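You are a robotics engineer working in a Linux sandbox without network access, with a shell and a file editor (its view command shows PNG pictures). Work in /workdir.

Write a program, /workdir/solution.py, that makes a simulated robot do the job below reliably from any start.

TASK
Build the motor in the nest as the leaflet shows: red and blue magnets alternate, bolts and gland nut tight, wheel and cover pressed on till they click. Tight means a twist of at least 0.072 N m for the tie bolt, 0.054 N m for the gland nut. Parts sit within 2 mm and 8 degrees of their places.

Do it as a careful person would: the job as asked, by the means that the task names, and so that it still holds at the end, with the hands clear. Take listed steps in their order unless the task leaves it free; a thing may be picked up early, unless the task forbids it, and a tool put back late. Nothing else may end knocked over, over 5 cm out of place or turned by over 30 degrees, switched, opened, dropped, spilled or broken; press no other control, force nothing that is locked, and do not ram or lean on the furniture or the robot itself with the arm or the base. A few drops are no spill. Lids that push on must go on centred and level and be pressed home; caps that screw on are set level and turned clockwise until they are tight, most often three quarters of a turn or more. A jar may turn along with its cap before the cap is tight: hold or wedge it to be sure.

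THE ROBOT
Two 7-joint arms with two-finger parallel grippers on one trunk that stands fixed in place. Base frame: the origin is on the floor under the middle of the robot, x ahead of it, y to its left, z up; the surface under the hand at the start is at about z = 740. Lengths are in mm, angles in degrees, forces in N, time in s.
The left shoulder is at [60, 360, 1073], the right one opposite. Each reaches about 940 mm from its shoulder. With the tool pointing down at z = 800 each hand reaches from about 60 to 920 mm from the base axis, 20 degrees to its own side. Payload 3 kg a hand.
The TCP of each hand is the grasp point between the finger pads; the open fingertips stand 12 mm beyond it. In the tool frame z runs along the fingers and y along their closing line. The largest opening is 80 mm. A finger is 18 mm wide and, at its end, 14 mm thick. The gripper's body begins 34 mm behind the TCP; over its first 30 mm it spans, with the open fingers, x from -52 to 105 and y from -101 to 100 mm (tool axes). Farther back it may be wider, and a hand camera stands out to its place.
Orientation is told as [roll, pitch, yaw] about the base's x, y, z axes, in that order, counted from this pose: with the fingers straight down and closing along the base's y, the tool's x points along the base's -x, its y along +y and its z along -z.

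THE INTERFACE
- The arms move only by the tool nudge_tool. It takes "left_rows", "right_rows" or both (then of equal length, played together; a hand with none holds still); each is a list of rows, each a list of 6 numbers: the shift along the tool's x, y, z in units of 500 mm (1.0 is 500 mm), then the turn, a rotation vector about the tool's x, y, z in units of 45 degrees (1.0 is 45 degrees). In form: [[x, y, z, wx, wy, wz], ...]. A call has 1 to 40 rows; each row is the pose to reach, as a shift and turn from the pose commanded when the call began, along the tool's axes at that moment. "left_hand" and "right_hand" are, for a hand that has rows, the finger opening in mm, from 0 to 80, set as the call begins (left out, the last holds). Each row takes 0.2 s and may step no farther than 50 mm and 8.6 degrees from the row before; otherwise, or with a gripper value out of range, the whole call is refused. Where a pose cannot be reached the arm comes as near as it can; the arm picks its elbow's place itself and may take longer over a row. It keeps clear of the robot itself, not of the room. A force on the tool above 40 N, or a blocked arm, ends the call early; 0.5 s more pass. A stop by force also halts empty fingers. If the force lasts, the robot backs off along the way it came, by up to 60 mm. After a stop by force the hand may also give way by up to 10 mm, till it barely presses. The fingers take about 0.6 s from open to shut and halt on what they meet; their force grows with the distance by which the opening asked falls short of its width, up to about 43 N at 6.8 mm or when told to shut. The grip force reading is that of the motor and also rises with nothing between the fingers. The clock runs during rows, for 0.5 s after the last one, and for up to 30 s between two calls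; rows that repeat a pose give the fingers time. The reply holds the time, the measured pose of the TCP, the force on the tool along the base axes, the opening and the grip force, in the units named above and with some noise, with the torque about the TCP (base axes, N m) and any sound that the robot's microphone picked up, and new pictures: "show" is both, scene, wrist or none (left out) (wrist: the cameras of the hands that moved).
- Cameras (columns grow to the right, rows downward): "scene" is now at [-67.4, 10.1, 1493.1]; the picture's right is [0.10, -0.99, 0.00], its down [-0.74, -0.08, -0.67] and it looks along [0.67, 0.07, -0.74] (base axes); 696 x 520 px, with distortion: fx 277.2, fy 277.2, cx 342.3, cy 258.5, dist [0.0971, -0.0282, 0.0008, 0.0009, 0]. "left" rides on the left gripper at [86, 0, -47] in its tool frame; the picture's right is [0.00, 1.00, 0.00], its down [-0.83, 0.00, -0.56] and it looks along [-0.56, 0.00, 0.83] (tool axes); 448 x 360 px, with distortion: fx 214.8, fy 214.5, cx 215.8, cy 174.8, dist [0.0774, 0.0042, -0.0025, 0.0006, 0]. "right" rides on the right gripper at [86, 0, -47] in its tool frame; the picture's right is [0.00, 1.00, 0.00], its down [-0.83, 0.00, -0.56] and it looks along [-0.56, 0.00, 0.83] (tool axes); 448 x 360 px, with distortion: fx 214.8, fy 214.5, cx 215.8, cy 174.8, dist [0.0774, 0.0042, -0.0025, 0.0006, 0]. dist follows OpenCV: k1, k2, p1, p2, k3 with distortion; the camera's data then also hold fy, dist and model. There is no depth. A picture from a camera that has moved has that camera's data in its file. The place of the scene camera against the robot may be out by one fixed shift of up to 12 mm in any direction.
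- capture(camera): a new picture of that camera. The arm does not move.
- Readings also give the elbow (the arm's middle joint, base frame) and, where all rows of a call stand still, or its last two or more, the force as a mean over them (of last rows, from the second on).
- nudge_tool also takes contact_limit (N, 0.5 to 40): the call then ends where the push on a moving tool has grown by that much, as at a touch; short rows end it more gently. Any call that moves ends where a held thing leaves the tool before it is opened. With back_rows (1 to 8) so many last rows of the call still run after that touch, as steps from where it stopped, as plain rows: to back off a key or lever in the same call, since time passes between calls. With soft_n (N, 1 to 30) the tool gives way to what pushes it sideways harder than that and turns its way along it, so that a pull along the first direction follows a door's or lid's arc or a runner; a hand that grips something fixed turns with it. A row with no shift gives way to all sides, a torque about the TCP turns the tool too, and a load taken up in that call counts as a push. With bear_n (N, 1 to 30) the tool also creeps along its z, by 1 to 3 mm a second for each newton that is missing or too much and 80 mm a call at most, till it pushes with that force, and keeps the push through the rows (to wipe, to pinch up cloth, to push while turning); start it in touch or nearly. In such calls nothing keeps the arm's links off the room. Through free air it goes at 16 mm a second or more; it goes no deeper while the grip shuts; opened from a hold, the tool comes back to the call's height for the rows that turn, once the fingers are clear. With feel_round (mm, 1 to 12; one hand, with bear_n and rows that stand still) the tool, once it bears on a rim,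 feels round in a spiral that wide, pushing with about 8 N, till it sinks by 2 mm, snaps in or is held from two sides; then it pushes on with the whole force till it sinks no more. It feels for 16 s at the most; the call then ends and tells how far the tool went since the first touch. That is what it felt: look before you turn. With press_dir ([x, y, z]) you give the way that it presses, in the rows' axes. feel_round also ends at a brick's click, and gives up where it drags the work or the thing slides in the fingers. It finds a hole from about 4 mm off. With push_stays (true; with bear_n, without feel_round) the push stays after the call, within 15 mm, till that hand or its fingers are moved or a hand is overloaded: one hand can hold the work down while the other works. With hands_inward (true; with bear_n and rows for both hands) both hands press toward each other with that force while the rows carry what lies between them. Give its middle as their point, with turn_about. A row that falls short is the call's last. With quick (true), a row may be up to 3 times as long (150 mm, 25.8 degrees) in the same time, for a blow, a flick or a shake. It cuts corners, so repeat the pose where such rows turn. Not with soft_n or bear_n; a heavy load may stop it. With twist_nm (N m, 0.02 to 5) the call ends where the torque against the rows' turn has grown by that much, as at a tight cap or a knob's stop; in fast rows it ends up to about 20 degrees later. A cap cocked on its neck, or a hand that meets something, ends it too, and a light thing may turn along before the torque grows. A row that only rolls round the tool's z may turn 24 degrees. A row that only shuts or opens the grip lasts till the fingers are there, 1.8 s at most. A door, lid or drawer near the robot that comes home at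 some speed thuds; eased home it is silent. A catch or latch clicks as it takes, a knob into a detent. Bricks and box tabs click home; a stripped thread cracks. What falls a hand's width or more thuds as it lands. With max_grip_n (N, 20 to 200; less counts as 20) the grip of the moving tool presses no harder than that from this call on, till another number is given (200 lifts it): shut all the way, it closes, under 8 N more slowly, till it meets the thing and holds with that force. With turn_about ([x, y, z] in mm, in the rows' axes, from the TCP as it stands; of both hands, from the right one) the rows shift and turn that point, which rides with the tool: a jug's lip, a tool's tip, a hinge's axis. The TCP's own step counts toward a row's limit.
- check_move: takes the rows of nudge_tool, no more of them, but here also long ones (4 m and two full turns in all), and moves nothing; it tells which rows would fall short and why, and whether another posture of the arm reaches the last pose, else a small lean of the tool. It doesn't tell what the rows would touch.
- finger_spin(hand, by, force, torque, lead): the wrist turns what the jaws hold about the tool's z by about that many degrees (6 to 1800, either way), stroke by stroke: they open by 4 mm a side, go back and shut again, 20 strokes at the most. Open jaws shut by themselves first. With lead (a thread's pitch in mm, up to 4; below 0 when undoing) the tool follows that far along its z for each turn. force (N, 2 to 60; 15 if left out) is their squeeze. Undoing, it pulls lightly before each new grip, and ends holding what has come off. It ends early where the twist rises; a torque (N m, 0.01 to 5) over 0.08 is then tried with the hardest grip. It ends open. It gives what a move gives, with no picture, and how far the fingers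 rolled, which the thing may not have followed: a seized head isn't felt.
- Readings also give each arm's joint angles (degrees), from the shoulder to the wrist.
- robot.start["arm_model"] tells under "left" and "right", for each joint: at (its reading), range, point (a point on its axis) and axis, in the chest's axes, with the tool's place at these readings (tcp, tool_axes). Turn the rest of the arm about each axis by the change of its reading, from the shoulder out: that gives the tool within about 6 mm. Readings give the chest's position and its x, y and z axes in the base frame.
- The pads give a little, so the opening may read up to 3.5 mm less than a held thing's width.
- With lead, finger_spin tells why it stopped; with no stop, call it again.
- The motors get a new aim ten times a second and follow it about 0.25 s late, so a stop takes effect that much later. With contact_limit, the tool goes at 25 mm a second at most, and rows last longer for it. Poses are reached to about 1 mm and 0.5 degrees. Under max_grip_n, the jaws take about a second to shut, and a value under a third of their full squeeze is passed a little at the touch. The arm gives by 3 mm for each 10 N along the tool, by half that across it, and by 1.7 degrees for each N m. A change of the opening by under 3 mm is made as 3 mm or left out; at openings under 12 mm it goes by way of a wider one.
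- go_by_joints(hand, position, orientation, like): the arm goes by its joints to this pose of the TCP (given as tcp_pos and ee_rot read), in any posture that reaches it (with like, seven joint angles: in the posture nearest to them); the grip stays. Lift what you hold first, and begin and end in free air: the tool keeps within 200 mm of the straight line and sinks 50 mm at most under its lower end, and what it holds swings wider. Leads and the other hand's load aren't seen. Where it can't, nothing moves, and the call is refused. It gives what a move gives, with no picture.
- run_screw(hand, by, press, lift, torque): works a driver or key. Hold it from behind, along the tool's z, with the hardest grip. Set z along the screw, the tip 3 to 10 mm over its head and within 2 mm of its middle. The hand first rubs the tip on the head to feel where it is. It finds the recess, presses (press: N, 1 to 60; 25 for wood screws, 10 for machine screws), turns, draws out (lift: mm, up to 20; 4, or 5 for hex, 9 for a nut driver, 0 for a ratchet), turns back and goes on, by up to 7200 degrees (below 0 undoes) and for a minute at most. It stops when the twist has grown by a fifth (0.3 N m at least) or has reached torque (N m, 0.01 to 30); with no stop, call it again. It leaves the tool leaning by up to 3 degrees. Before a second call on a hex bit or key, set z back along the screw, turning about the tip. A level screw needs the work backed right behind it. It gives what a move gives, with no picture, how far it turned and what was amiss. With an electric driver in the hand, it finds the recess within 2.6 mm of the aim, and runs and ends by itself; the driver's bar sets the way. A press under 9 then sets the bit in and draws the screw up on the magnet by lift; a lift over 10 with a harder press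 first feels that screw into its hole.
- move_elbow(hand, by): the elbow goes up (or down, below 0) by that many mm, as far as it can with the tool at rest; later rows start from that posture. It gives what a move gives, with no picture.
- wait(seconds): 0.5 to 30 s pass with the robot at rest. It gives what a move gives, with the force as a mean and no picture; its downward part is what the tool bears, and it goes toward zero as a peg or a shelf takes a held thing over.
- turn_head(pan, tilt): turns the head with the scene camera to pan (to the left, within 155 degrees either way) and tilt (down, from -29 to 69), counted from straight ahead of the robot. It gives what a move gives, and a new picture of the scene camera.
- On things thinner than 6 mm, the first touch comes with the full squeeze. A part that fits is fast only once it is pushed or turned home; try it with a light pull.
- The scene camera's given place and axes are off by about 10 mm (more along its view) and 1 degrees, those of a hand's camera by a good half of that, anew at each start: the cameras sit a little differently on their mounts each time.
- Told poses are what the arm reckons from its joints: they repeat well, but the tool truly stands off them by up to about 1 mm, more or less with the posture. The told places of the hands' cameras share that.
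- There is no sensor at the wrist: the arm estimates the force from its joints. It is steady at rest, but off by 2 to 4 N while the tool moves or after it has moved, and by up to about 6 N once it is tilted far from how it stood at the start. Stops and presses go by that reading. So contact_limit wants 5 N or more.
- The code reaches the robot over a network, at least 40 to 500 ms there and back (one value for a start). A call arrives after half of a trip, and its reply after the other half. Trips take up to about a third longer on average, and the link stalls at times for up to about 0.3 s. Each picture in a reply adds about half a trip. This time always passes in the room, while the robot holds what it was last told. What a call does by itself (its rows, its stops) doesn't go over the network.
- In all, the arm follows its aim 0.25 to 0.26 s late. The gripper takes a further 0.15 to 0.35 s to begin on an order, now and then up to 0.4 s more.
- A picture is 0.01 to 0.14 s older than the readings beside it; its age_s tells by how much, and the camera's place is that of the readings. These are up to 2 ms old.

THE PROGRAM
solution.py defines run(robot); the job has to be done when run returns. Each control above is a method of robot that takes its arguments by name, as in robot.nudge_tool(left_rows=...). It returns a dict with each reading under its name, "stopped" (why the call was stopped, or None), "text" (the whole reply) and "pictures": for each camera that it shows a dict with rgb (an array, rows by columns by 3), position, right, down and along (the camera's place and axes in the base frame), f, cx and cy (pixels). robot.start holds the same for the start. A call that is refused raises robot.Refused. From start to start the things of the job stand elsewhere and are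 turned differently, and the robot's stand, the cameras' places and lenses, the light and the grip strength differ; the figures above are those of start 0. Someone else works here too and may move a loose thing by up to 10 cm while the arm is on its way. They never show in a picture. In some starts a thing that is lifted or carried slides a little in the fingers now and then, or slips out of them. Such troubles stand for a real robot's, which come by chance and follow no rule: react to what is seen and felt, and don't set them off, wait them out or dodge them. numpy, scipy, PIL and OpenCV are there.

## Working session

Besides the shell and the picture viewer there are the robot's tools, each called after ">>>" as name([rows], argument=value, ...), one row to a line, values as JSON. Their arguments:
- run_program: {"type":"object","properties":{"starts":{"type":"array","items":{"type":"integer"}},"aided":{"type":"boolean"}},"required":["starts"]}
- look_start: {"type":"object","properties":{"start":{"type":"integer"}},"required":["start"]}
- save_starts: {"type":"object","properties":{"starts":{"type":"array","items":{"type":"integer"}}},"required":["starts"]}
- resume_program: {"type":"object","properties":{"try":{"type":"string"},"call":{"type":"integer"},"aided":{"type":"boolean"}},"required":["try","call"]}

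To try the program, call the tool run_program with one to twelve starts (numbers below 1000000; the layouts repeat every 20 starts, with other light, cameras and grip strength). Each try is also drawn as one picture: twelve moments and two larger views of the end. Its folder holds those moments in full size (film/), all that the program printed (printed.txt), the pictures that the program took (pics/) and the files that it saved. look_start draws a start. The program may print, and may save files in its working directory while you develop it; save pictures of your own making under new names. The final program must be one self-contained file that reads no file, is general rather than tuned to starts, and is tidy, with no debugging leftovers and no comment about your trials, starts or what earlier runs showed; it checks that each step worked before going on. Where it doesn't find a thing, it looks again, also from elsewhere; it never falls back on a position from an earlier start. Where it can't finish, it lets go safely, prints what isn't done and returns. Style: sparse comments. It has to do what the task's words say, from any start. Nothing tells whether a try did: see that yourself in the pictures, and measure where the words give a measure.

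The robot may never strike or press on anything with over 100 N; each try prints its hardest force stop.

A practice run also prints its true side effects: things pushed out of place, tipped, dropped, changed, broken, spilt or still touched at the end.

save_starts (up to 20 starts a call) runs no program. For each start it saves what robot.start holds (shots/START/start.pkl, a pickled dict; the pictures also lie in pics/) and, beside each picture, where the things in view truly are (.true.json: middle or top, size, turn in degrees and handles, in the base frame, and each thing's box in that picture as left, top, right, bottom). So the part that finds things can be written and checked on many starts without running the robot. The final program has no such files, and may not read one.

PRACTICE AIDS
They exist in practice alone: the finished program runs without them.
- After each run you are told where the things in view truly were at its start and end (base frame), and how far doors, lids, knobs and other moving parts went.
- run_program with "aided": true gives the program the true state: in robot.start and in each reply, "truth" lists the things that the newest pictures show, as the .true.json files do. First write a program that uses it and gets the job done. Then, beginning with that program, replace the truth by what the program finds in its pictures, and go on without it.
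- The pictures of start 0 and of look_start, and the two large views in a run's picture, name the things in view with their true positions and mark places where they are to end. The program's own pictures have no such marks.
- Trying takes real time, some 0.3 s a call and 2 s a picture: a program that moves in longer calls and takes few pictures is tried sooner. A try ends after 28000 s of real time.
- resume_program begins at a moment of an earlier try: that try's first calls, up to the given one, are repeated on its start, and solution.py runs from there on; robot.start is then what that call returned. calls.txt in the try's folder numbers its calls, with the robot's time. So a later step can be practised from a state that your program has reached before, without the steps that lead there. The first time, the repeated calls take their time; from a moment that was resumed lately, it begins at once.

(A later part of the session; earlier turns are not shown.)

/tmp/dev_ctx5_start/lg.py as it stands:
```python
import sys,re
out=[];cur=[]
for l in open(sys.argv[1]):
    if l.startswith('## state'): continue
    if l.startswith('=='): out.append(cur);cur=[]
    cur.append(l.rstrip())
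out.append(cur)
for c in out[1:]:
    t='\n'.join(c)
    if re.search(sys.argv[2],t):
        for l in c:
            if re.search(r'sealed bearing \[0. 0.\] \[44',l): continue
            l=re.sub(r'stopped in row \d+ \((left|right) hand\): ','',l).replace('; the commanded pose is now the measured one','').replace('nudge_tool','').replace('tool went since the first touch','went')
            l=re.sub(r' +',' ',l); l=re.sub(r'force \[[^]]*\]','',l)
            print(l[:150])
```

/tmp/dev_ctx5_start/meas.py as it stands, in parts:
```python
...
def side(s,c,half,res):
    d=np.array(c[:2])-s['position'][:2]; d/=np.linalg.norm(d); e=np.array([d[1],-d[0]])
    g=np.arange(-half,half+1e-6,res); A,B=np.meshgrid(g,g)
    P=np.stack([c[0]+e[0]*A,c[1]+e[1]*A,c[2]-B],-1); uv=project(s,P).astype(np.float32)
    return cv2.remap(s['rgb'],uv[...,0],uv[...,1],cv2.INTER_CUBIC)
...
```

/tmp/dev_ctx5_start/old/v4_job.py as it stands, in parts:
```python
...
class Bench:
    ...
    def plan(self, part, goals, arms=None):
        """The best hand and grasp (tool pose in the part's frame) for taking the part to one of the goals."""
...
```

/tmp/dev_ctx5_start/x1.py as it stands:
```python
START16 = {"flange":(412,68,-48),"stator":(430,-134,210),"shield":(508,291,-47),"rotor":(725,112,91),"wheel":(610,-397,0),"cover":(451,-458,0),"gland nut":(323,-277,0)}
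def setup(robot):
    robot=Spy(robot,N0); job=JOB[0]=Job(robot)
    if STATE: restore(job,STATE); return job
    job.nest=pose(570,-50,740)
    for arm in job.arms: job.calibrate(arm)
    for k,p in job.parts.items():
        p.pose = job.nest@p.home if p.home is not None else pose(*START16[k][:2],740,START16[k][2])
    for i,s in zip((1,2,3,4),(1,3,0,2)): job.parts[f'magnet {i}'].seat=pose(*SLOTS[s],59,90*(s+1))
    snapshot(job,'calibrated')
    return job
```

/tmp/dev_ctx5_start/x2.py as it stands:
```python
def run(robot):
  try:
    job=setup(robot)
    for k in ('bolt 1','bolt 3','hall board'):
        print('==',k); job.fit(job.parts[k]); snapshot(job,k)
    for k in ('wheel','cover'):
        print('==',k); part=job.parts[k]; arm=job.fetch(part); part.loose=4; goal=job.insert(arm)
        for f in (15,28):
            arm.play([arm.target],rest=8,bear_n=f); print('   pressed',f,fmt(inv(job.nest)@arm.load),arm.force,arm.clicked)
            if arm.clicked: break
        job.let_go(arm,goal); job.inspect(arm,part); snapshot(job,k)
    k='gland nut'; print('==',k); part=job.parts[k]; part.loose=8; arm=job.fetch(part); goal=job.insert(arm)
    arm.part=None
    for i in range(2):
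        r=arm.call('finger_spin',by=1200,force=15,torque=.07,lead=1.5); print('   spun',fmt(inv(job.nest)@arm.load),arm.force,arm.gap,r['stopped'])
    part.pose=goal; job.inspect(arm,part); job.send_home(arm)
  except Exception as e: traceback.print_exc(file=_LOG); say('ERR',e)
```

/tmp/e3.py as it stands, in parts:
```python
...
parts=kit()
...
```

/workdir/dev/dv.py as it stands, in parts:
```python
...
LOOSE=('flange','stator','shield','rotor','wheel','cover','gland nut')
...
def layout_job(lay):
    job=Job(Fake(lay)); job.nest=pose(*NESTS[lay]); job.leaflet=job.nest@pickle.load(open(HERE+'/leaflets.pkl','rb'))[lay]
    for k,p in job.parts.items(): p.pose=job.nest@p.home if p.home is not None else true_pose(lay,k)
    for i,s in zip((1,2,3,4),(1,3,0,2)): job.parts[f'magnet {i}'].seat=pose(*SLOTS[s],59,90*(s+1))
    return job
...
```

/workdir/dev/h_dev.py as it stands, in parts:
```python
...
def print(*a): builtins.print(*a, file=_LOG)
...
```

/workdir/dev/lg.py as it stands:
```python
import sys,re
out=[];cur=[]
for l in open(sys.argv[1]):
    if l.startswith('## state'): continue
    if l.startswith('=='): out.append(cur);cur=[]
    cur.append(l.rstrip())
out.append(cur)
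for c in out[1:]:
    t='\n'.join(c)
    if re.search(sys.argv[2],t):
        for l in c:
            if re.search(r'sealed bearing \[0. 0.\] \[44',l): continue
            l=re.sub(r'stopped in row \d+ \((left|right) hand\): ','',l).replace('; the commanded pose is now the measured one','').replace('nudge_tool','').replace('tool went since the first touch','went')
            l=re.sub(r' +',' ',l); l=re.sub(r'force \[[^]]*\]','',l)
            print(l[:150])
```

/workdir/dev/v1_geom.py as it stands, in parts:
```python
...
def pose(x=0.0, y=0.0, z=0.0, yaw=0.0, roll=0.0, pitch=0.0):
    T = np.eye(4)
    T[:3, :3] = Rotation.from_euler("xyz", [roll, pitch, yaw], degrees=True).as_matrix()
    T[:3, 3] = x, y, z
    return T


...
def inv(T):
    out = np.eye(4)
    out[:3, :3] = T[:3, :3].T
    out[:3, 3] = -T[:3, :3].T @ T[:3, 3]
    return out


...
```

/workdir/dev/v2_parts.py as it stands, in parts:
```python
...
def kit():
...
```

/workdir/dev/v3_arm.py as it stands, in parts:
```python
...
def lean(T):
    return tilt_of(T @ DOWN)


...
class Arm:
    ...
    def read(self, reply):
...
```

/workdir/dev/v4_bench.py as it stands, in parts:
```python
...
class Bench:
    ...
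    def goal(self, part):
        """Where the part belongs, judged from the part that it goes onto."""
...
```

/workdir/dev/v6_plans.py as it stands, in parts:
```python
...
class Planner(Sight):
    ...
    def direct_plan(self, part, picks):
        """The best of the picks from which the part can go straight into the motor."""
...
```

```bash
cd /workdir/dev; cat x1.py x2.py; ls ../runs | grep 029; for s in 260 261 266; do echo "#### $s"; python3 lg.py ../runs/029_start$s/log.txt '== click_on wheel' | head -50; done
```

```text
def setup(robot):
    robot=Spy(robot,N0); job=JOB[0]=Job(robot)
    if STATE: restore(job,STATE)
    return job
def main(job, last=99):
    steps = job.steps()[getattr(job,'done',0):last]
    if STATE or job.persist(job.survey, tries=2):
        while steps and job.persist(*steps[0][:2]): steps.pop(0)
    if job.nest is not None: job.persist(job.withdraw, tries=3)
    say("not done: " + steps[0][1].name if steps else "the motor is built", f"t={job.robot.t:.0f}")
def run(robot):
  try: main(setup(robot))
  except Exception as e: traceback.print_exc(file=_LOG); say('ERR',repr(e))
029_start260
029_start261
029_start262
029_start263
029_start264
029_start265
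029_start266
029_start267
029_start268
029_start269
029_start271
029_start36
#### 260
== click_on wheel t=1842
 confirm v330 True 0.68 [-0.01 0.39 -0.1 0.06 0.05 0. ] (17.9,-393.2,-0.1 y-0.1 t0.0) TRUE[19, -393, 5] z0..10 y12 t0
 confirm v332 False 0.09 [ 0.01 0.03 -0.01 -0.01 -0. 0. ] (20.9,-390.2,-0.1 y-0.1 t0.0)
the wheel is not where it was
 confirm v334 False 0.06 [-0.13 -0.07 0. -0. -0. -0. ] (22.8,-387.3,-0.1 y-0.1 t0.0)
the wheel is not where it was
 recognise v341 602 0.53 (-29.3,-435.5,10.2 y179.9 t179.9) TRUE[-29, -435, 5] z0..10 y11 t0
 FOUND wheel (-29.3,-435.5,10.2 y179.9 t179.9) TRUE[-29, -435, 5] z0..10 y11 t0
 confirm v344 True 0.66 [-0.09 0.41 -0.1 0.05 -0.04 0. ] (-29.4,-435.1,10.1 y180.0 t179.8) TRUE[-29, -435, 5] z0..10 y11 t0
 confirm v345 True 0.58 [ 0.2 0.39 -0.02 0.06 -0.09 -0. ] (-29.2,-435.7,10.0 y179.9 t179.7) TRUE[-29, -435, 5] z0..10 y11 t0
 confirm v345 True 0.57 [ 0.02 -0.18 0.14 0.12 -0.16 0.01] (-29.4,-435.3,10.2 y180.0 t179.6) TRUE[-29, -435, 5] z0..10 y11 t0
 gripped right (-0.5,0.1,-2.4 y170.0 t0.1) lean 0 cost 7 gap 23.0 j [ 11. 33. -2. 128. 4. 19. -5.]
 HANDED False
 [350 ] row 3 (right): touch
 ASIDE (-70.2,-379.6,10.0 y-160.0 t179.8)
 confirm v353 True 0.66 [-0.06 -0.39 -0.12 0.06 -0.03 -0. ] (-70.5,-379.3,9.9 y-160.1 t180.0) TRUE[-70, -379, 5] z0..10 y31 t0
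 confirm v354 True 0.62 [ 0.22 0.51 -0.11 0.17 -0.06 -0. ] (-70.2,-379.8,9.8 y-160.1 t179.8) TRUE[-70, -379, 5] z0..10 y31 t0
 confirm v354 True 0.57 [ 0.08 -0.24 0.1 -0.04 -0.11 0.01] (-70.4,-379.5,10.0 y-160.1 t179.9) TRUE[-70, -379, 5] z0..10 y31 t0
 gripped right (-0.4,0.0,-2.6 y180.0 t0.1) lean 0 cost 7 gap 22.7 j [ 14. 30. 0. 133. -1. 16. -4.]
 HANDED False
 ASIDE (-109.9,-299.8,9.1 y-150.0 t179.8)
 confirm v362 True 0.65 [ 0.22 -0.51 -0.13 0.1 -0.07 -0. ] (-110.1,-299.4,9.9 y-150.1 t179.9) TRUE[-110, -299, 5] z0..10 y41 t0
 confirm v363 True 0.53 [ 0.39 0.2 -0.04 0.23 0.01 -0. ] (-109.7,-300.2,9.9 y-150.1 t179.7) TRUE[-110, -299, 5] z0..10 y41 t0
 confirm v363 True 0.52 [ 0.03 -0.15 0.06 -0. -0.13 0. ] (-110.1,-299.5,10.0 y-150.1 t179.9) TRUE[-110, -299, 5] z0..10 y41 t0
 gripped right (0.1,-0.0,-2.4 y180.0 t0.1) lean 0 cost 7 gap 22.7 j [ 23. 29. 2. 135. -4. 15. -2.]
 HANDED False
 [368 ] row 3 (right): touch
 ASIDE (-109.8,-299.9,10.0 y-149.9 t179.8)
 confirm v371 True 0.65 [-0. 0.32 -0.09 0.09 -0.02 -0. ] (-110.3,-299.6,9.9 y-150.1 t179.9) TRUE[-110, -299, 5] z0..10 y42 t0
 confirm v372 True 0.57 [ 0.41 0.47 -0.08 0.17 -0.03 -0.01] (-109.9,-300.1,9.8 y-150.1 t179.8) TRUE[-110, -299, 5] z0..10 y42 t0
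 confirm v372 True 0.54 [ 0.07 -0.14 0.08 0.04 -0.18 0. ] (-110.3,-299.7,10.0 y-150.1 t179.9) TRUE[-110, -299, 5] z0..10 y42 t0
 gripped right (-0.9,0.0,-2.6 y180.0 t0.0) lean 0 cost 7 gap 22.7 j [ 21. 29. 3. 135. -5. 15. -1.]
 HANDED False
 [377 ] row 3 (right): touch
 ASIDE (-109.4,-300.3,9.8 y-150.3 t179.7)
 confirm v380 True 0.67 [-0.48 -0.36 -0.11 0.06 0.01 0. ] (-109.8,-300.2,9.9 y-150.1 t179.9) TRUE[-109, -300, 5] z0..10 y43 t0
 confirm v381 True 0.55 [-0.18 -0.17 -0.14 0.12 -0.06 -0. ] (-109.0,-300.4,9.8 y-150.1 t179.8) TRUE[-109, -300, 5] z0..10 y43 t0
 confirm v381 True 0.59 [ 0.14 -0.23 0.36 0.08 -0.09 0. ] (-109.7,-300.5,10.2 y-150.1 t179.8) TRUE[-109, -300, 5] z0..10 y43 t0
 gripped right (-0.4,-0.0,-2.9 y180.0 t0.1) lean 0 cost 7 gap 22.4 j [ 20. 29. 4. 135. -7. 15. -0.]
 HANDED False
 [386 ] row 3 (right): touch
 ASIDE (-109.7,-300.1,9.9 y-150.0 t179.8)
 confirm v389 True 0.68 [ 0.41 0.12 -0.13 0.08 -0.05 0. ] (-109.9,-299.8,9.9 y-150.1 t179.8) TRUE[-109, -299, 5] z0..10 y43 t0
 confirm v390 True 0.55 [ 0.39 -0.09 -0.12 0.11 -0.06 0. ] (-109.5,-299.9,9.8 y-150.1 t179.7) TRUE[-109, -299, 5] z0..10 y43 t0
 confirm v390 True 0.6 [ 0.05 -0.08 0.09 0.12 -0.1 0.01] (-109.9,-299.9,10.0 y-150.1 t179.7) TRUE[-109, -299, 5] z0..10 y43 t0
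 gripped right (-0.4,-0.0,-2.2 y180.0 t0.0) lean 0 cost 7 gap 22.4 j [ 20. 29. 4. 135. -8. 15. 1.]
 HANDED False
 ASIDE (-110.8,-299.9,9.8 y-150.1 t179.8)
 confirm v398 True 0.61 [-0.4 0.28 -0.09 0.07 0. 0. ] (-110.7,-299.6,9.9 y-150.1 t179.9) TRUE[-110, -299, 5] z0..10 y44 t0
 confirm v399 True 0.56 [ 0.42 -0.28 -0. 0.14 -0.04 -0. ] (-110.3,-299.9,9.9 y-150.1 t179.8) TRUE[-110, -299, 5] z0..10 y44 t0
#### 261
== click_on wheel t=1410
 confirm v320 True 0.77 [ 0.07 0.07 -0.09 0.14 -0.07 0. ] (58.7,-244.4,-0.1 y-0.1 t0.2) TRUE[59, -245, 5] z0..10 y53 t0
 confirm v328 False 0.07 [ 0.18 -0.05 -0. 0. 0. 0. ] (18.3,-221.1,-0.1 y-0.1 t0.2)
 DRAGGED right 80 lean 44 [-48.54 35.27 0. ] (10.2,-209.1,-0.1 y-0.1 t0.2) True
 recognise v335 970 0.73 (57.4,-245.8,10.1 y179.9 t179.9) TRUE[58, -246, 5] z0..10 y53 t0
 FOUND wheel (57.4,-245.8,10.1 y179.9 t179.9) TRUE[58, -246, 5] z0..10 y53 t0
 confirm v340 True 0.76 [ 0.15 0.17 -0.11 0.11 -0.06 -0. ] (57.6,-245.6,10.0 y179.9 t179.9) TRUE[58, -246, 5] z0..10 y53 t0
 [344 ] row 2 (right): touch
 confirm v348 False 0.09 [0.17 0.38 0.01 0.01 0.01 0. ] (-16.2,-248.2,10.0 y179.9 t179.9)
 DRAGGED right 80 lean 41 [-60. 0. 0.] (-2.4,-245.6,10.0 y179.9 t179.9) True
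 recognise v357 1007 0.73 (57.2,-245.1,10.0 y180.0 t180.0) TRUE[57, -245, 5] z0..10 y52 t0
 FOUND wheel (57.2,-245.1,10.0 y180.0 t180.0) TRUE[57, -245, 5] z0..10 y52 t0
 confirm v362 True 0.71 [ 0.01 0.23 -0.12 0.12 0.05 0.01] (57.2,-244.8,9.9 y180.0 t179.9) TRUE[57, -245, 5] z0..10 y52 t0
 [366 ] row 2 (right): touch
 confirm v370 False 0.12 [ 0.06 -0.42 -0.01 -0. 0. 0. ] (-12.7,-234.2,9.9 y180.0 t179.9)
 DRAGGED right 80 lean 41 [-60. 0. 0.] (-2.8,-244.8,9.9 y180.0 t179.9) True
 recognise v378 1019 0.76 (58.1,-242.1,10.0 y-180.0 t180.0) TRUE[58, -242, 5] z0..10 y43 t0
 FOUND wheel (58.1,-242.1,10.0 y-180.0 t180.0) TRUE[58, -242, 5] z0..10 y43 t0
 confirm v383 True 0.75 [ 0.38 0.15 -0.13 0.06 -0.01 0. ] (58.5,-242.0,9.9 y-180.0 t179.9) TRUE[58, -242, 5] z0..10 y43 t0
 [387 ] row 2 (right): touch
 confirm v391 False 0.1 [-0.41 0.25 0.01 -0.01 0.01 0. ] (16.5,-220.4,9.9 y-180.0 t179.9) TRUE[56, -242, 5] z0..10 y47 t0
 DRAGGED right 80 lean 41 [-48.54 35.27 0. ] (10.0,-206.7,9.9 y-180.0 t179.9) True
 recognise v399 951 0.76 (55.8,-242.3,10.1 y179.9 t180.0) TRUE[56, -242, 5] z0..10 y47 t0
 FOUND wheel (55.8,-242.3,10.1 y179.9 t180.0) TRUE[56, -242, 5] z0..10 y47 t0
 confirm v403 True 0.78 [ 0.24 0.08 -0.14 0.16 -0.01 -0. ] (56.0,-242.2,9.9 y179.9 t179.8) TRUE[56, -242, 5] z0..10 y47 t0
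 [407 ] row 3 (right): touch
 confirm v411 False 0.12 [ 0.1 0.13 -0. -0. -0. -0. ] (-12.8,-234.0,9.9 y179.9 t179.8)
 DRAGGED right 80 lean 41 [-60. 0. 0.] (-4.0,-242.2,9.9 y179.9 t179.8) True
Traceback (most recent call last):
 File "solution.py", line 2033, in run
 try: main(setup(robot))
 ~~~~^^^^^^^^^^^^^^
 File "solution.py", line 2029, in main
 while steps and job.persist(*steps[0][:2]): steps.pop(0)
 ~~~~~~~~~~~^^^^^^^^^^^^^^^
 File "solution.py", line 2014, in persist
 r = _persist(job, step, *a, **k)
 File "solution.py", line 1878, in persist
 step(*arguments)
 ~~~~^^^^^^^^^^^^
 File "solution.py", line 1825, in click_on
 arm = self.bring(part)
 File "solution.py", line 1804, in bring
 arm = self.holder(part)
 File "solution.py", line 1687, in holder
 return next((arm for arm in self.arms if arm.part is part), None) or self.fetch(part)
 ~~~~~~~~~~^^^^^^
 File "solution.py", line 1649, in fetch
 self.find(part)
 ~~~~~~~~~^^^^^^
#### 266
== click_on wheel t=1543
 confirm v329 True 0.65 [-0.27 0.16 -0.05 0.03 0.03 0. ] (45.4,-308.2,-0.0 y-0.1 t0.1) TRUE[46, -310, 5] z0..10 y-139 t0
 confirm v336 False 0.13 [-0.34 0.27 0.01 -0. 0. 0. ] (-13.5,-285.6,0.0 y-0.1 t0.1)
 DRAGGED right 80 lean 30 [-48.54 35.27 0. ] (-3.1,-272.9,-0.0 y-0.1 t0.1) True
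 recognise v344 777 0.63 (44.6,-308.1,2.2 y0.0 t4.4) TRUE[46, -309, 5] z0..10 y-138 t0
 FOUND wheel (44.6,-308.1,2.2 y0.0 t4.4) TRUE[46, -309, 5] z0..10 y-138 t0
 confirm v347 True 0.62 [-0.38 0.55 -0.14 0.13 -0.06 -0.26] (45.3,-307.6,2.1 y-0.2 t4.5) TRUE[46, -309, 5] z0..10 y-138 t0
 confirm v355 False 0.07 [0.33 0.1 0.02 0. 0.01 0.01] (-41.2,-252.5,2.1 y-0.2 t4.5)
 DRAGGED right 80 lean 31 [-72.81 52.9 0. ] (-27.5,-254.6,2.1 y-0.2 t4.5) True
 recognise v361 784 0.52 (45.8,-308.5,0.0 y-0.0 t0.0) TRUE[46, -309, 5] z0..10 y-138 t0
 FOUND wheel (45.8,-308.5,0.0 y-0.0 t0.0) TRUE[46, -309, 5] z0..10 y-138 t0
 confirm v365 True 0.7 [-0.33 -0.32 -0.08 0.11 -0.03 0. ] (45.4,-307.8,-0.0 y-0.0 t0.1) TRUE[46, -309, 5] z0..10 y-138 t0
 confirm v372 False 0.1 [ 0.5 0. -0.01 -0.01 -0. -0. ] (-6.6,-285.5,-0.0 y-0.0 t0.1)
 DRAGGED right 80 lean 30 [-48.54 35.27 0. ] (-3.1,-272.5,-0.0 y-0.0 t0.1) True
 recognise v380 763 0.63 (45.4,-308.5,0.1 y-0.0 t0.1) TRUE[46, -309, 5] z0..10 y-138 t0
 FOUND wheel (45.4,-308.5,0.1 y-0.0 t0.1) TRUE[46, -309, 5] z0..10 y-138 t0
 confirm v384 True 0.67 [-0.3 -0.15 -0.06 0.03 0.03 0. ] (45.1,-307.7,0.0 y-0.0 t0.1) TRUE[46, -309, 5] z0..10 y-138 t0
 confirm v391 False 0.09 [ 0.09 -0. -0.02 -0. -0. 0. ] (-11.3,-282.4,0.0 y-0.0 t0.1)
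 DRAGGED right 80 lean 30 [-48.54 35.27 0. ] (-3.4,-272.4,0.0 y-0.0 t0.1) True
 recognise v399 783 0.59 (44.9,-308.2,0.1 y-0.0 t0.0) TRUE[45, -309, 5] z0..10 y-138 t0
 FOUND wheel (44.9,-308.2,0.1 y-0.0 t0.0) TRUE[45, -309, 5] z0..10 y-138 t0
 confirm v402 True 0.66 [-0.12 -0.52 -0.04 0.03 0.01 0. ] (44.8,-307.7,0.0 y-0.0 t0.1) TRUE[45, -309, 5] z0..10 y-138 t0
 confirm v410 False 0.1 [-0.01 0.47 -0. 0. -0.01 -0. ] (-11.7,-281.9,0.0 y-0.0 t0.1)
 DRAGGED right 80 lean 30 [-48.54 35.27 0. ] (-3.7,-272.4,0.0 y-0.0 t0.1) True
 recognise v418 798 0.6 (43.9,-307.3,3.1 y-59.9 t7.3) TRUE[45, -309, 5] z0..10 y-138 t0
 FOUND wheel (43.9,-307.3,3.1 y-59.9 t7.3) TRUE[45, -309, 5] z0..10 y-138 t0
 confirm v421 True 0.6 [-0.45 0.11 -0.12 0.05 -0.03 -0.17] (44.5,-307.2,3.0 y-60.1 t7.3) TRUE[45, -309, 5] z0..10 y-138 t0
Traceback (most recent call last):
 File "solution.py", line 2033, in run
 try: main(setup(robot))
 ~~~~^^^^^^^^^^^^^^
 File "solution.py", line 2029, in main
 while steps and job.persist(*steps[0][:2]): steps.pop(0)
 ~~~~~~~~~~~^^^^^^^^^^^^^^^
 File "solution.py", line 2014, in persist
 r = _persist(job, step, *a, **k)
 File "solution.py", line 1878, in persist
 step(*arguments)
 ~~~~^^^^^^^^^^^^
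 File "solution.py", line 1825, in click_on
 arm = self.bring(part)
 File "solution.py", line 1804, in bring
 arm = self.holder(part)
 File "solution.py", line 1687, in holder
 return next((arm for arm in self.arms if arm.part is part), None) or self.fetch(part)
 ~~~~~~~~~~^^^^^^
 File "solution.py", line 1664, in fetch
 self.drag(part, *drags[0][1:])
 ~~~~~~~~~^^^^^^^^^^^^^^^^^^^^^
 File "solution.py", line 1959, in gException ignored on flushing sys.stdout:
BrokenPipeError: [Errno 32] Broken pipe
```

```bash
cd /workdir/runs; grep -l DRAGGED */log.txt; grep -h -B1 DRAGGED 02[678]*/log.txt | cut -c1-170 | head -20; grep -h -B3 -A1 DRAGGED 029_start26[234]/log.txt 029_start271/log.txt | cut -c1-170| head -30; for s in 36 260 261 262 263 264 265 266 267 268 269 271; do echo "#### $s"; grep -v '^   \|^## state.* ok\|^==\|^calib\|^  \|^Trace' 029_start$s/log.txt | cut -c1-120 | sort | uniq -c | sort -rn | head -6; done
```

```text
026_start222/log.txt
027_start223/log.txt
027_start226/log.txt
027_start231/log.txt
028_start240/log.txt
028_start242/log.txt
028_start244/log.txt
028_start249/log.txt
028_start36/log.txt
029_start261/log.txt
029_start262/log.txt
029_start263/log.txt
029_start265/log.txt
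029_start266/log.txt
   confirm v75 True 0.8 [ 0.15  0.09  0.53 -0.36  0.03  0.04] (138.9,-7.0,-1.8 y23.0 t0.4) TRUE[140, -6, 7] z0..13 y23 t0
   DRAGGED right 80 lean 41 [ -0. -20.   0.] (138.9,-7.0,-1.8 y23.0 t0.4) False
--
   confirm v136 False 0.32 [ 0.43  0.68  0.03 -0.07 -0.01  0.45] (16.0,-50.5,60.7 y1.7 t9.4) TRUE[1, -12, 74] z59..88 y-90 t0
   DRAGGED right 80 lean 31 [  9.27 -28.53   0.  ] (4.6,-37.2,60.7 y-1.8 t9.5) True
--
   confirm v125 False 0.41 [ 0.11 -0.38  0.04  0.02 -0.06 -0.48] (-40.1,56.5,61.6 y4.6 t8.3) 
   DRAGGED left 80 lean 10 [-35.27  48.54   0.  ] (-33.3,63.8,61.6 y-1.0 t8.2) True
--
   confirm v135 False 0.39 [-0.51 -0.73 -0.06  0.15  0.04  0.66] (9.2,-33.6,60.0 y-7.6 t10.1) TRUE[0, -12, 74] z59..88 y-89 t0
   DRAGGED left 0 lean 14 [  9.27 -28.53   0.  ] (4.7,-37.9,60.0 y-2.3 t10.0) True
--
   confirm v206 False 0.03 [ 0.14  0.16  0.   -0.    0.   -0.02] (-3.8,-219.9,6.5 y46.1 t99.8) 
   DRAGGED left 80 lean 28 [-35.27 -48.54   0.  ] (-2.9,-206.1,6.5 y46.1 t99.8) True
--
   confirm v223 False 0.08 [ 0.59 -0.06  0.03  0.01  0.01 -0.47] (5.1,-140.9,6.3 y-91.7 t90.1) TRUE[18, -133, 2] z0..4 y-173 t90
   DRAGGED right 80 lean 0 [-35.27 -48.54   0.  ] (-5.6,-154.8,6.3 y-91.2 t90.1) True
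--
   confirm v239 False 0.31 [ 0.53  0.07  0.03 -0.   -0.01  0.08] (5.1,-153.3,4.3 y-156.4 t89.8) TRUE[17, -134, 2] z0..4 y-135 t90
   DRAGGED right 80 lean 0 [-24.27 -17.63   0.  ] (-4.5,-167.3,4.3 y-156.4 t89.8) True
== fit flange t=239
   confirm v63 True 0.8 [-0.11 -0.04 -0.12  0.12 -0.15 -0.  ] (139.4,13.8,-0.0 y22.9 t0.1) TRUE[140, 15, 7] z0..13 y23 t0
   confirm v70 True 0.82 [ 0.01  0.22 -0.02 -0.14 -0.39  0.32] (139.4,-6.0,-0.0 y23.2 t0.3) TRUE[140, -5, 7] z0..13 y23 t0
   DRAGGED right 80 lean 41 [ -0. -20.   0.] (139.4,-6.0,-0.0 y23.2 t0.3) False
   confirm v71 True 0.8 [ 0.05  0.21 -0.08  0.08  0.15 -0.05] (139.4,-5.8,-0.1 y23.2 t0.2) TRUE[140, -5, 7] z0..13 y23 t0
--
   confirm v325 True 0.86 [ 0.05  0.21  0.03 -0.02  0.02  0.  ] (143.7,-215.6,0.0 y-0.0 t0.1) TRUE[144, -216, 8] z0..16 y130 t0
   [328 ] row 2 (right): touch
   confirm v332 False 0.07 [-0.75 -0.02 -0.02 -0.   -0.01 -0.  ] (135.0,-160.6,-0.0 y-0.0 t0.2) 
   DRAGGED right 80 lean 0 [ 0. 60.  0.] (143.8,-155.6,0.0 y-0.0 t0.1) True
   recognise v339 652 0.76 (146.3,-208.5,-0.1 y-0.0 t0.0) TRUE[147, -209, 8] z0..16 y124 t0
--
   confirm v342 True 0.82 [ 0.21  0.35 -0.09 -0.04  0.15 -0.  ] (146.5,-208.1,-0.1 y-0.0 t0.2) TRUE[147, -209, 8] z0..16 y124 t0
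   [345 ] row 3 (right): touch
   confirm v349 False 0.05 [-0.82 -0.52 -0.02  0.01 -0.02 -0.  ] (133.8,-162.6,-0.2 y-0.0 t0.1) TRUE[149, -189, 8] z0..16 y124 t0
   DRAGGED right 80 lean 0 [ 0. 60.  0.] (146.6,-148.1,-0.1 y-0.0 t0.2) True
   recognise v355 647 0.76 (149.1,-189.1,-0.0 y-0.1 t0.2) TRUE[149, -189, 8] z0..16 y124 t0
#### 36
      1 the bolt 2 is not tight
      1 RuntimeError: dev time limit
#### 260
      2 the wheel is not where it was
      1 no hand can get at the wheel
      1 RuntimeError: dev time limit
#### 261
      1 RuntimeError: dev time limit
#### 262
      2 the right arm was stopped on its way (fell short)
#### 263
#### 264
      7 no hand can get at the bolt 1
      1 the bolt 1 does not sit in its place
      1 ## state 273 t=866 FAILED
#### 265
      7 no hand can get at the bolt 1
      1 the bolt 1 does not sit in its place
      1 ## state 248 t=848 FAILED
#### 266
      1 the hall board was not gripped well
      1 the bolt 2 is not tight
      1 RuntimeError: dev time limit
#### 267
      1 the stator is not where it was
      1 the bolt 4 is not tight
      1 RuntimeError: dev time limit
#### 268
      1 the bolt 2 is not tight
      1 RuntimeError: dev time limit
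#### 269
      7 the fingers were stopped short of the magnet 4
      1 the magnet 4 slipped out of the left hand
      1 the magnet 3 slipped out of the left hand
      1 ## state 259 t=841 FAILED
#### 271
      1 the rotor does not sit in its place
      1 the right arm was stopped on its way (fell short)
      1 the controller broke the call off; the robot may have moved
```

```bash
cd /workdir/dev; cat > /tmp/p1.py <<'E'
exec(open('/workdir/dev/dv.py').read())
order=list(kit())
for lay in range(20):
    job=layout_job(lay); out=[]
    for k in order:
        p=job.parts[k]
        if k in LOOSE:
            picks=job.picks(p); plan=job.direct_plan(p,picks)
            if plan is None or plan.cost>14:
                picks=job.picks(p,True); plan=job.direct_plan(p,picks)
            if not(plan and plan.cost<14):
                b=picks[0] if picks else None
                out.append(f"{k} {(inv(job.nest)@p.pose)[:2,3].round()} direct {plan and round(plan.cost)} pick {b and (round(b.cost), b.arm.side[0], round(lean(b.pose@b.grasp)), round(b.opening), b.grasp[:3,3].round(1).tolist())}")
        if k!='driver': p.pose=job.goal(p)
    print(lay,job.nest[:2,3].round(),' | '.join(out))
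E
OMP_NUM_THREADS=1 python3 /tmp/p1.py
```

```text
0 [620. 150.] wheel [  19. -394.] direct None pick (28, 'r', 10, 37, [-6.8, 1.2, 14.0]) | gland nut [  25. -244.] direct None pick (21, 'r', 5, 37, [-5.7, 1.0, 13.5])
1 [670. 100.] wheel [  59. -245.] direct None pick None | gland nut [ 207. -192.] direct None pick (46, 'r', 30, 37, [-2.3, 0.4, 16.0])
2 [720. -50.] flange [140.  14.] direct None pick None | wheel [  24. -427.] direct None pick (36, 'r', 20, 37, [-4.0, -4.8, 15.0]) | gland nut [ -1. -87.] direct None pick (14, 'r', 0, 37, [1.9, 2.3, 14.8])
3 [620.   0.] gland nut [ 144. -216.] direct None pick None
4 [720. -50.] shield [185. 343.] direct None pick (35, 'l', 20, 73, [0.0, 18.1, 16.1])
5 [670.   0.] flange [123.  25.] direct 34 pick (25, 'l', 0, 73, [-20.0, 0.0, 14.8]) | shield [201. 302.] direct 23 pick (20, 'l', 5, 73, [19.4, 0.0, 15.1]) | wheel [  43. -464.] direct None pick (22, 'r', 5, 37, [-5.8, 2.1, 13.3])
6 [570.  50.] wheel [  46. -310.] direct None pick None
7 [570.   0.] wheel [  26. -277.] direct None pick (40, 'r', 20, 37, [4.0, -4.8, 15.0])
8 [670.  50.] gland nut [-23.  83.] direct None pick (15, 'l', 0, 37, [-4.8, -2.8, 14.0])
9 [620. 100.] cover [ 193. -308.] direct None pick None
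10 [670. 100.] rotor [160. -24.] direct 16 pick (16, 'l', 10, 23, [0.0, 0.0, 94.0]) | stator [210. 358.] direct 20 pick (18, 'l', 15, 72, [0.4, 0.4, 50.9]) | shield [182. 462.] direct 18 pick (18, 'l', 10, 73, [18.9, 0.0, 15.3]) | wheel [ 155. -236.] direct None pick None
11 [670. 150.] wheel [163. -74.] direct None pick (35, 'l', 10, 37, [2.2, 3.8, 14.0]) | gland nut [151.   9.] direct 17 pick (16, 'l', 10, 37, [-0.7, -1.3, 14.3])
12 [620. 100.] wheel [   7. -378.] direct None pick (9, 'r', 0, 37, [2.8, 4.8, 13.0])
13 [620. 100.] wheel [  36. -252.] direct None pick (36, 'r', 25, 37, [1.7, -1.0, 15.3])
14 [620.   0.] 
15 [620.   0.] cover [ 186. -199.] direct None pick (20, 'r', 5, 66, [-5.6, 1.0, 18.5]) | gland nut [163.  -8.] direct None pick (17, 'r', 10, 37, [-1.5, 0.0, 14.3])
16 [570. -50.] wheel [  40. -347.] direct None pick (37, 'r', 25, 37, [2.0, 0.0, 15.3])
17 [620. 150.] 
18 [570. 100.] 
19 [620.   0.] 
```

```bash
cd /workdir/dev; for s in 264 265; do echo "#### $s"; python3 lg.py ../runs/029_start$s/log.txt '== fit (bolt 1|shield)' | head -34; done; echo '#### 271'; python3 lg.py ../runs/029_start271/log.txt 'rotor does not|fell short|broke the' | head -70
```

```text
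#### 264
== fit shield t=678
 confirm v222 True 0.78 [-0.41 -0.11 -0.05 -0.07 0.12 -0.03] (185.8,342.5,0.1 y79.5 t0.2) TRUE[186, 343, 12] z0..23 y80 t0
 confirm v223 True 0.69 [-0.6 -0.16 0.23 -0.07 0.01 0.08] (185.2,341.3,0.4 y79.6 t0.2) TRUE[186, 343, 12] z0..23 y80 t0
 confirm v223 True 0.51 [-0.23 -0.17 0.25 -0.03 0.7 -0.02] (185.4,341.3,0.4 y79.5 t0.8) TRUE[186, 343, 12] z0..23 y80 t0
 gripped left (-0.0,17.8,16.2 y90.0 t160.0) lean 19 cost 35 gap 59.4 j [ -6. 73. 16. 56. -20. 34. -179.]
 [228 ] row 2 (left): touch
 ASIDE (-29.2,240.1,0.6 y119.8 t0.1)
 confirm v231 True 0.76 [ 0.21 -0.51 -0.01 -0.09 0.22 0.05] (-29.2,240.5,-0.0 y120.0 t0.2) TRUE[-28, 241, 12] z0..23 y120 t0
 confirm v232 True 0.75 [ 0.1 0.44 0.17 0.12 -0.45 -0.05] (-30.0,241.0,0.2 y120.0 t0.2) TRUE[-28, 241, 12] z0..23 y120 t0
 confirm v232 True 0.6 [ 0.64 0.38 -0.33 0.44 -0.71 -0.14] (-29.4,241.0,-0.3 y119.9 t0.6) TRUE[-28, 241, 12] z0..23 y120 t0
 gripped left (-0.0,-0.1,14.9 y-90.0 t180.0) lean 1 cost 3 gap 59.5 j [ 40. 50. -26. 100. 33. 38. 25.]
 in hand v236 0.59 0 [ 0.12 0.72 0.01 -0.11 0. -0.56] load (0.1,0.9,136.4 y90.9 t0.2) TRUE[1, 0, 148] z136..160 y91 t0
 lowered to 1.0 (0.2,-0.0,98.6 y90.0 t0.2) 
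 inspect v241 True 0.62 [-0.1 0.03 -0.01 0.74 -0.64 -0.13] | rival 0.62 (0.0,0.2,97.5 y89.9 t1.2) TRUE[1, -1, 109] z97..120 y90 t0 | base None
== fit bolt 1 t=740
 confirm v244 True 0.58 [ 0.49 0.32 -0.03 0.01 0.14 0. ] (104.4,-91.7,4.0 y0.0 t0.1) TRUE[106, -91, 39] z4..74 y-90 t0
 confirm v245 True 0.43 [-0.19 -0.82 -0.07 -0.26 -0.06 0.02] (107.2,-93.7,3.9 y0.0 t0.3) TRUE[106, -91, 39] z4..74 y-90 t0
 confirm v245 True 0.62 [-0.26 -0.29 0.24 0.09 0.25 -0. ] (104.0,-92.9,4.2 y-0.0 t0.4) TRUE[106, -91, 39] z4..74 y-90 t0
 gripped right (-0.5,-0.0,57.1 y-0.0 t175.2) lean 4 cost 14 gap 8.3 j [18. 63. -4. 59. 3. 54. 15.]
 in hand v249 0.51 0 [ 0.03 0.17 0.27 -0.12 0.03 0. ] load (23.9,25.8,119.3 y44.5 t0.7) TRUE[23, 27, 155] z120..190 y-46 t3
 [251 ] row 1 (right): touch
 lowered to 42.6 (25.4,24.2,109.4 y45.0 t1.5) 
 [252 ] the right went: [-3.4, 1.1, -46.0] | row 4 (right): it sank and bears again, or is held from two sides
 inspect v255 False 0.25 [ 0.08 -0.01 0.18 0.12 0.09 0.02] | rival 0.38 (32.0,25.9,52.4 y44.9 t10.1) TRUE[22, 32, 80] z45..116 y-47 t10 | base (0.0,-0
the bolt 1 does not sit in its place
 confirm v260 False 0.34 [-0.15 0.48 0.12 0.51 -0.15 0.07] (26.9,24.6,47.6 y0.1 t1.4) TRUE[22, 32, 80] z45..116 y-47 t10
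 recognise v262 41 0.24 (9.3,29.5,65.5 y29.2 t156.3) TRUE[22, 32, 80] z45..116 y-47 t10
 recognise v271 8 0.93 (23.1,34.7,70.0 y180.0 t179.9) TRUE[22, 32, 80] z45..116 y-47 t10
 FOUND bolt 1 (23.1,34.7,70.0 y180.0 t179.9) TRUE[22, 32, 80] z45..116 y-47 t10
no hand can get at the bolt 1
no hand can get at the bolt 1
no hand can get at the bolt 1
no hand can get at the bolt 1
no hand can get at the bolt 1
#### 265
== fit shield t=725
 confirm v222 True 0.85 [ 0.13 -0.04 -0.16 0.05 -0.16 -0.01] (201.8,301.2,0.3 y47.8 t0.2) TRUE[202, 302, 12] z0..23 y138 t0
 confirm v223 True 0.73 [-0.06 0.49 0.16 -0.39 0.01 -0.01] (201.7,301.6,0.5 y47.8 t0.1) TRUE[202, 302, 12] z0..23 y138 t0
 confirm v223 True 0.76 [ 0.05 0.12 0.1 -0.15 -0.33 0.03] (201.9,301.2,0.4 y47.8 t0.4) TRUE[202, 302, 12] z0..23 y138 t0
 gripped left (0.0,-1.5,16.0 y-90.0 t164.8) lean 15 cost 24 gap 59.4 j [ 6. 72. -6. 54. 21. 44. -51.]
 in hand v227 0.57 0 [ 0.07 0.25 -0.48 -0.02 -0.04 0.04] load (-0.1,-0.4,136.2 y90.1 t0.1) TRUE[1, -1, 147] z136..159 y-180 t0
 lowered to 0.5 (-0.8,0.1,98.0 y89.8 t0.3) 
 inspect v232 True 0.76 [-0.25 -0.15 0.42 0.21 -0.05 0.11] | rival 0.76 (-0.2,-0.1,97.9 y90.1 t0.3) TRUE[1, 0, 109] z97..120 y-180 t0 | base None
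== fit bolt 1 t=763
 confirm v235 True 0.64 [ 0.13 0.63 0.02 0. 0.01 -0. ] (105.1,-91.4,4.0 y-0.0 t0.0) TRUE[106, -91, 39] z4..74 y-90 t0
 confirm v236 True 0.53 [ 0.54 1.24 0.12 -0.12 -0.18 0. ] (105.8,-88.2,4.1 y-0.0 t0.2) TRUE[106, -91, 39] z4..74 y-90 t0
 confirm v236 True 0.57 [ 0.48 -0.11 -0.37 -0.06 -0.32 -0. ] (105.8,-91.5,3.7 y-0.0 t0.3) TRUE[106, -91, 39] z4..74 y-90 t0
 gripped right (0.0,0.1,55.5 y90.0 t180.0) lean 0 cost 4 gap 3.3 j [ 7. 62. 22. 65. -23. 57. -60.]
 in hand v240 0.66 0 [ 0.01 0.08 0.45 0.09 -0.18 0. ] load (23.2,23.2,118.9 y-44.5 t0.3) TRUE[24, 23, 155] z119..190 y-134 t0
 lowered to -0.3 (23.2,23.0,66.4 y-45.0 t0.3) 
 inspect v245 False 0.49 [ 0.01 -0.03 0.12 0.17 -0.17 -0. ] | rival 0.58 (14.8,29.1,48.1 y-44.9 t9.7) TRUE[25, 23, 82] z47..117 y-135 t0 | base (-0.1,
the bolt 1 does not sit in its place
 confirm v248 True 0.36 [ 0.59 -0.07 -0.01 0. -0.02 -0.05] (19.4,25.0,48.1 y-45.0 t9.7) TRUE[25, 23, 82] z47..117 y-135 t0
 DRAGGED left 0 lean 0 [-18.54 57.06 0. ] (19.4,25.0,48.1 y-45.0 t9.7) False
no hand can get at the bolt 1
no hand can get at the bolt 1
no hand can get at the bolt 1
no hand can get at the bolt 1
no hand can get at the bolt 1
no hand can get at the bolt 1
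no hand can get at the bolt 1
#### 271
== fit rotor t=286
 confirm v87 True 0.73 [ 0.09 -0.07 -0.34 -0.34 -0.39 -2.63] (149.2,192.2,-0.1 y52.3 t0.7) TRUE[150, 194, 57] z0..115 y142 t0
 confirm v88 True 0.65 [ 0.23 0.54 -0.42 0.25 0.1 -0.45] (149.3,193.0,-0.5 y51.9 t0.4) TRUE[150, 194, 57] z0..115 y142 t0
 confirm v88 True 0.67 [-0.08 0.31 0.11 0.23 0.01 -0.49] (149.1,192.7,0.0 y51.8 t0.4) TRUE[150, 194, 57] z0..115 y142 t0
 gripped left (-0.5,0.3,93.7 y-30.0 t179.7) lean 0 cost 4 gap 9.4 j [ 11. 56. -14. 68. 15. 57. 16.]
 in hand v92 0.69 0 [ 0.03 -0.09 0.07 0.04 -1.5 0.02] load (2.1,-1.1,60.9 y0.1 t1.5) TRUE[1, 2, 118] z60..176 y90 t0
 [94 ] row 1 (left): touch
 lowered to 40.1 (0.4,0.5,52.1 y-0.3 t0.2) 
 [95 ] the left went: [1.6, 2.5, -2.6]
 in hand v97 0.68 SLID [ 0.2 -0.09 0.07 0.1 1.02 -0.06] load (-12.4,7.9,57.3 y1.1 t9.7) TRUE[-5, 5, 116] z55..176 y94 t10
 in hand v98 0.68 0.68 [ 0.02 -0.09 -0.03 -0.22 -0.19 -0.04] load (1.2,0.7,60.4 y0.6 t0.5) TRUE[0, 3, 119] z62..177 y94 t0
 [100 ] row 1 (left): touch
 lowered to 38.7 (-0.6,0.5,50.7 y0.1 t0.3) 
 [101 ] the left went: [0.6, -2.3, -2.6]
 in hand v103 0.61 SLID [ 0.49 0.03 0.22 -0.07 -0.26 -0.01] load (-15.7,6.9,59.2 y-1.0 t8.9) TRUE[-9, 5, 117] z56..177 y103 t10
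 in hand v104 0.61 0.61 [ 0.06 -0. 0. -0.05 1.23 -0.02] load (-2.3,1.0,60.5 y-0.4 t1.7) TRUE[-1, 2, 118] z60..176 y104 t2
 lowered to 0.1 (0.8,-0.8,12.1 y-0.5 t0.3) 
 inspect v109 False 0.74 [-0.66 -0.56 0.49 -0.33 0.19 11.77] | rival 0.74 (-0.9,-0.9,12.6 y11.6 t0.4) TRUE[0, 1, 69] z12..127 y104 t0 | base None
the rotor does not sit in its place
 confirm v110 True 0.8 [-0.17 -0.48 -0.25 -0.37 0.2 -0.57] (-1.2,-1.8,11.8 y14.2 t0.8) TRUE[0, 1, 69] z12..127 y104 t0
 confirm v111 True 0.72 [ 0.53 0.34 -0.32 0.36 0.08 -0.23] (-0.7,-1.1,11.4 y14.0 t0.6) TRUE[0, 1, 69] z12..127 y104 t0
 confirm v111 True 0.73 [ 0.14 0.32 0.27 0.11 -0.03 -0.3 ] (-1.0,-1.3,12.0 y13.9 t0.7) TRUE[0, 1, 69] z12..127 y104 t0
 gripped left (0.2,-0.1,94.1 y-30.0 t180.0) lean 1 cost 3 gap 9.4 j [ 23. 34. -4. 106. 5. 41. -0.]
 in hand v115 0.67 0 [-0.01 -0.1 0.19 -0.04 -1.73 0.03] load (1.7,-2.1,60.5 y-0.2 t1.7) TRUE[1, 1, 118] z60..175 y90 t0
 lowered to 0.6 (0.4,0.2,12.6 y0.3 t0.1) 
 inspect v120 True 0.75 [-0.2 0.18 0.35 -0.16 0.08 0.31] | rival 0.75 (-0.3,0.0,12.4 y0.3 t0.2) TRUE[1, 2, 69] z12..127 y90 t0 | base None
== tighten bolt 2 t=956
 in hand v301 0.65 0 [-0.22 -0.05 0.01 0.14 0.77 -0.02] load (-26.1,21.3,123.1 y30.0 t2.9)
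 [302 run_screw] turned: 0.0 | stopped: it turns freely and follows no thread
 in hand v303 0.66 0 [-0.2 -0. 0.12 -0.07 0.5 0.04] load (-26.2,23.7,122.9 y30.1 t2.6)
 [304 run_screw] turned: 0.0 | stopped: it turns freely and follows no thread
 in hand v305 0.69 0 [-0.17 0.02 -0.08 -0.18 0.82 0.01] load (-26.3,20.6,122.6 y30.2 t2.5)
 [306 run_screw] turned: 0.0 | stopped: it turns freely and follows no thread
 in hand v307 0.71 0 [-0.14 -0.01 0.05 -0.06 0.99 0. ] load (-24.3,23.3,122.9 y59.9 t2.6)
the controller broke the call off; the robot may have moved
the right arm was stopped on its way (fell short)
 in hand v311 0.72 0 [-0.12 0.01 -0.04 0.09 0.65 0.01] load (-23.9,19.9,122.0 y45.2 t1.7)
 [312 run_screw] turned: 0.0 | stopped: the bit has found no recess
 in hand v313 0.71 0 [-0.11 -0. 0.02 0.08 0.38 0.03] load (-26.1,23.2,122.9 y45.1 t1.6)
 [314 run_screw] turned: 0.0 | stopped: the bit has left its recess
 in hand v315 0.72 0 [-0.1 -0. 0.16 -0.14 -0.54 -0.02] load (-22.6,22.1,122.9 y45.1 t2.0)
 [316 run_screw] heard: click | turned: 0.0 | stopped: the twist has grown
```

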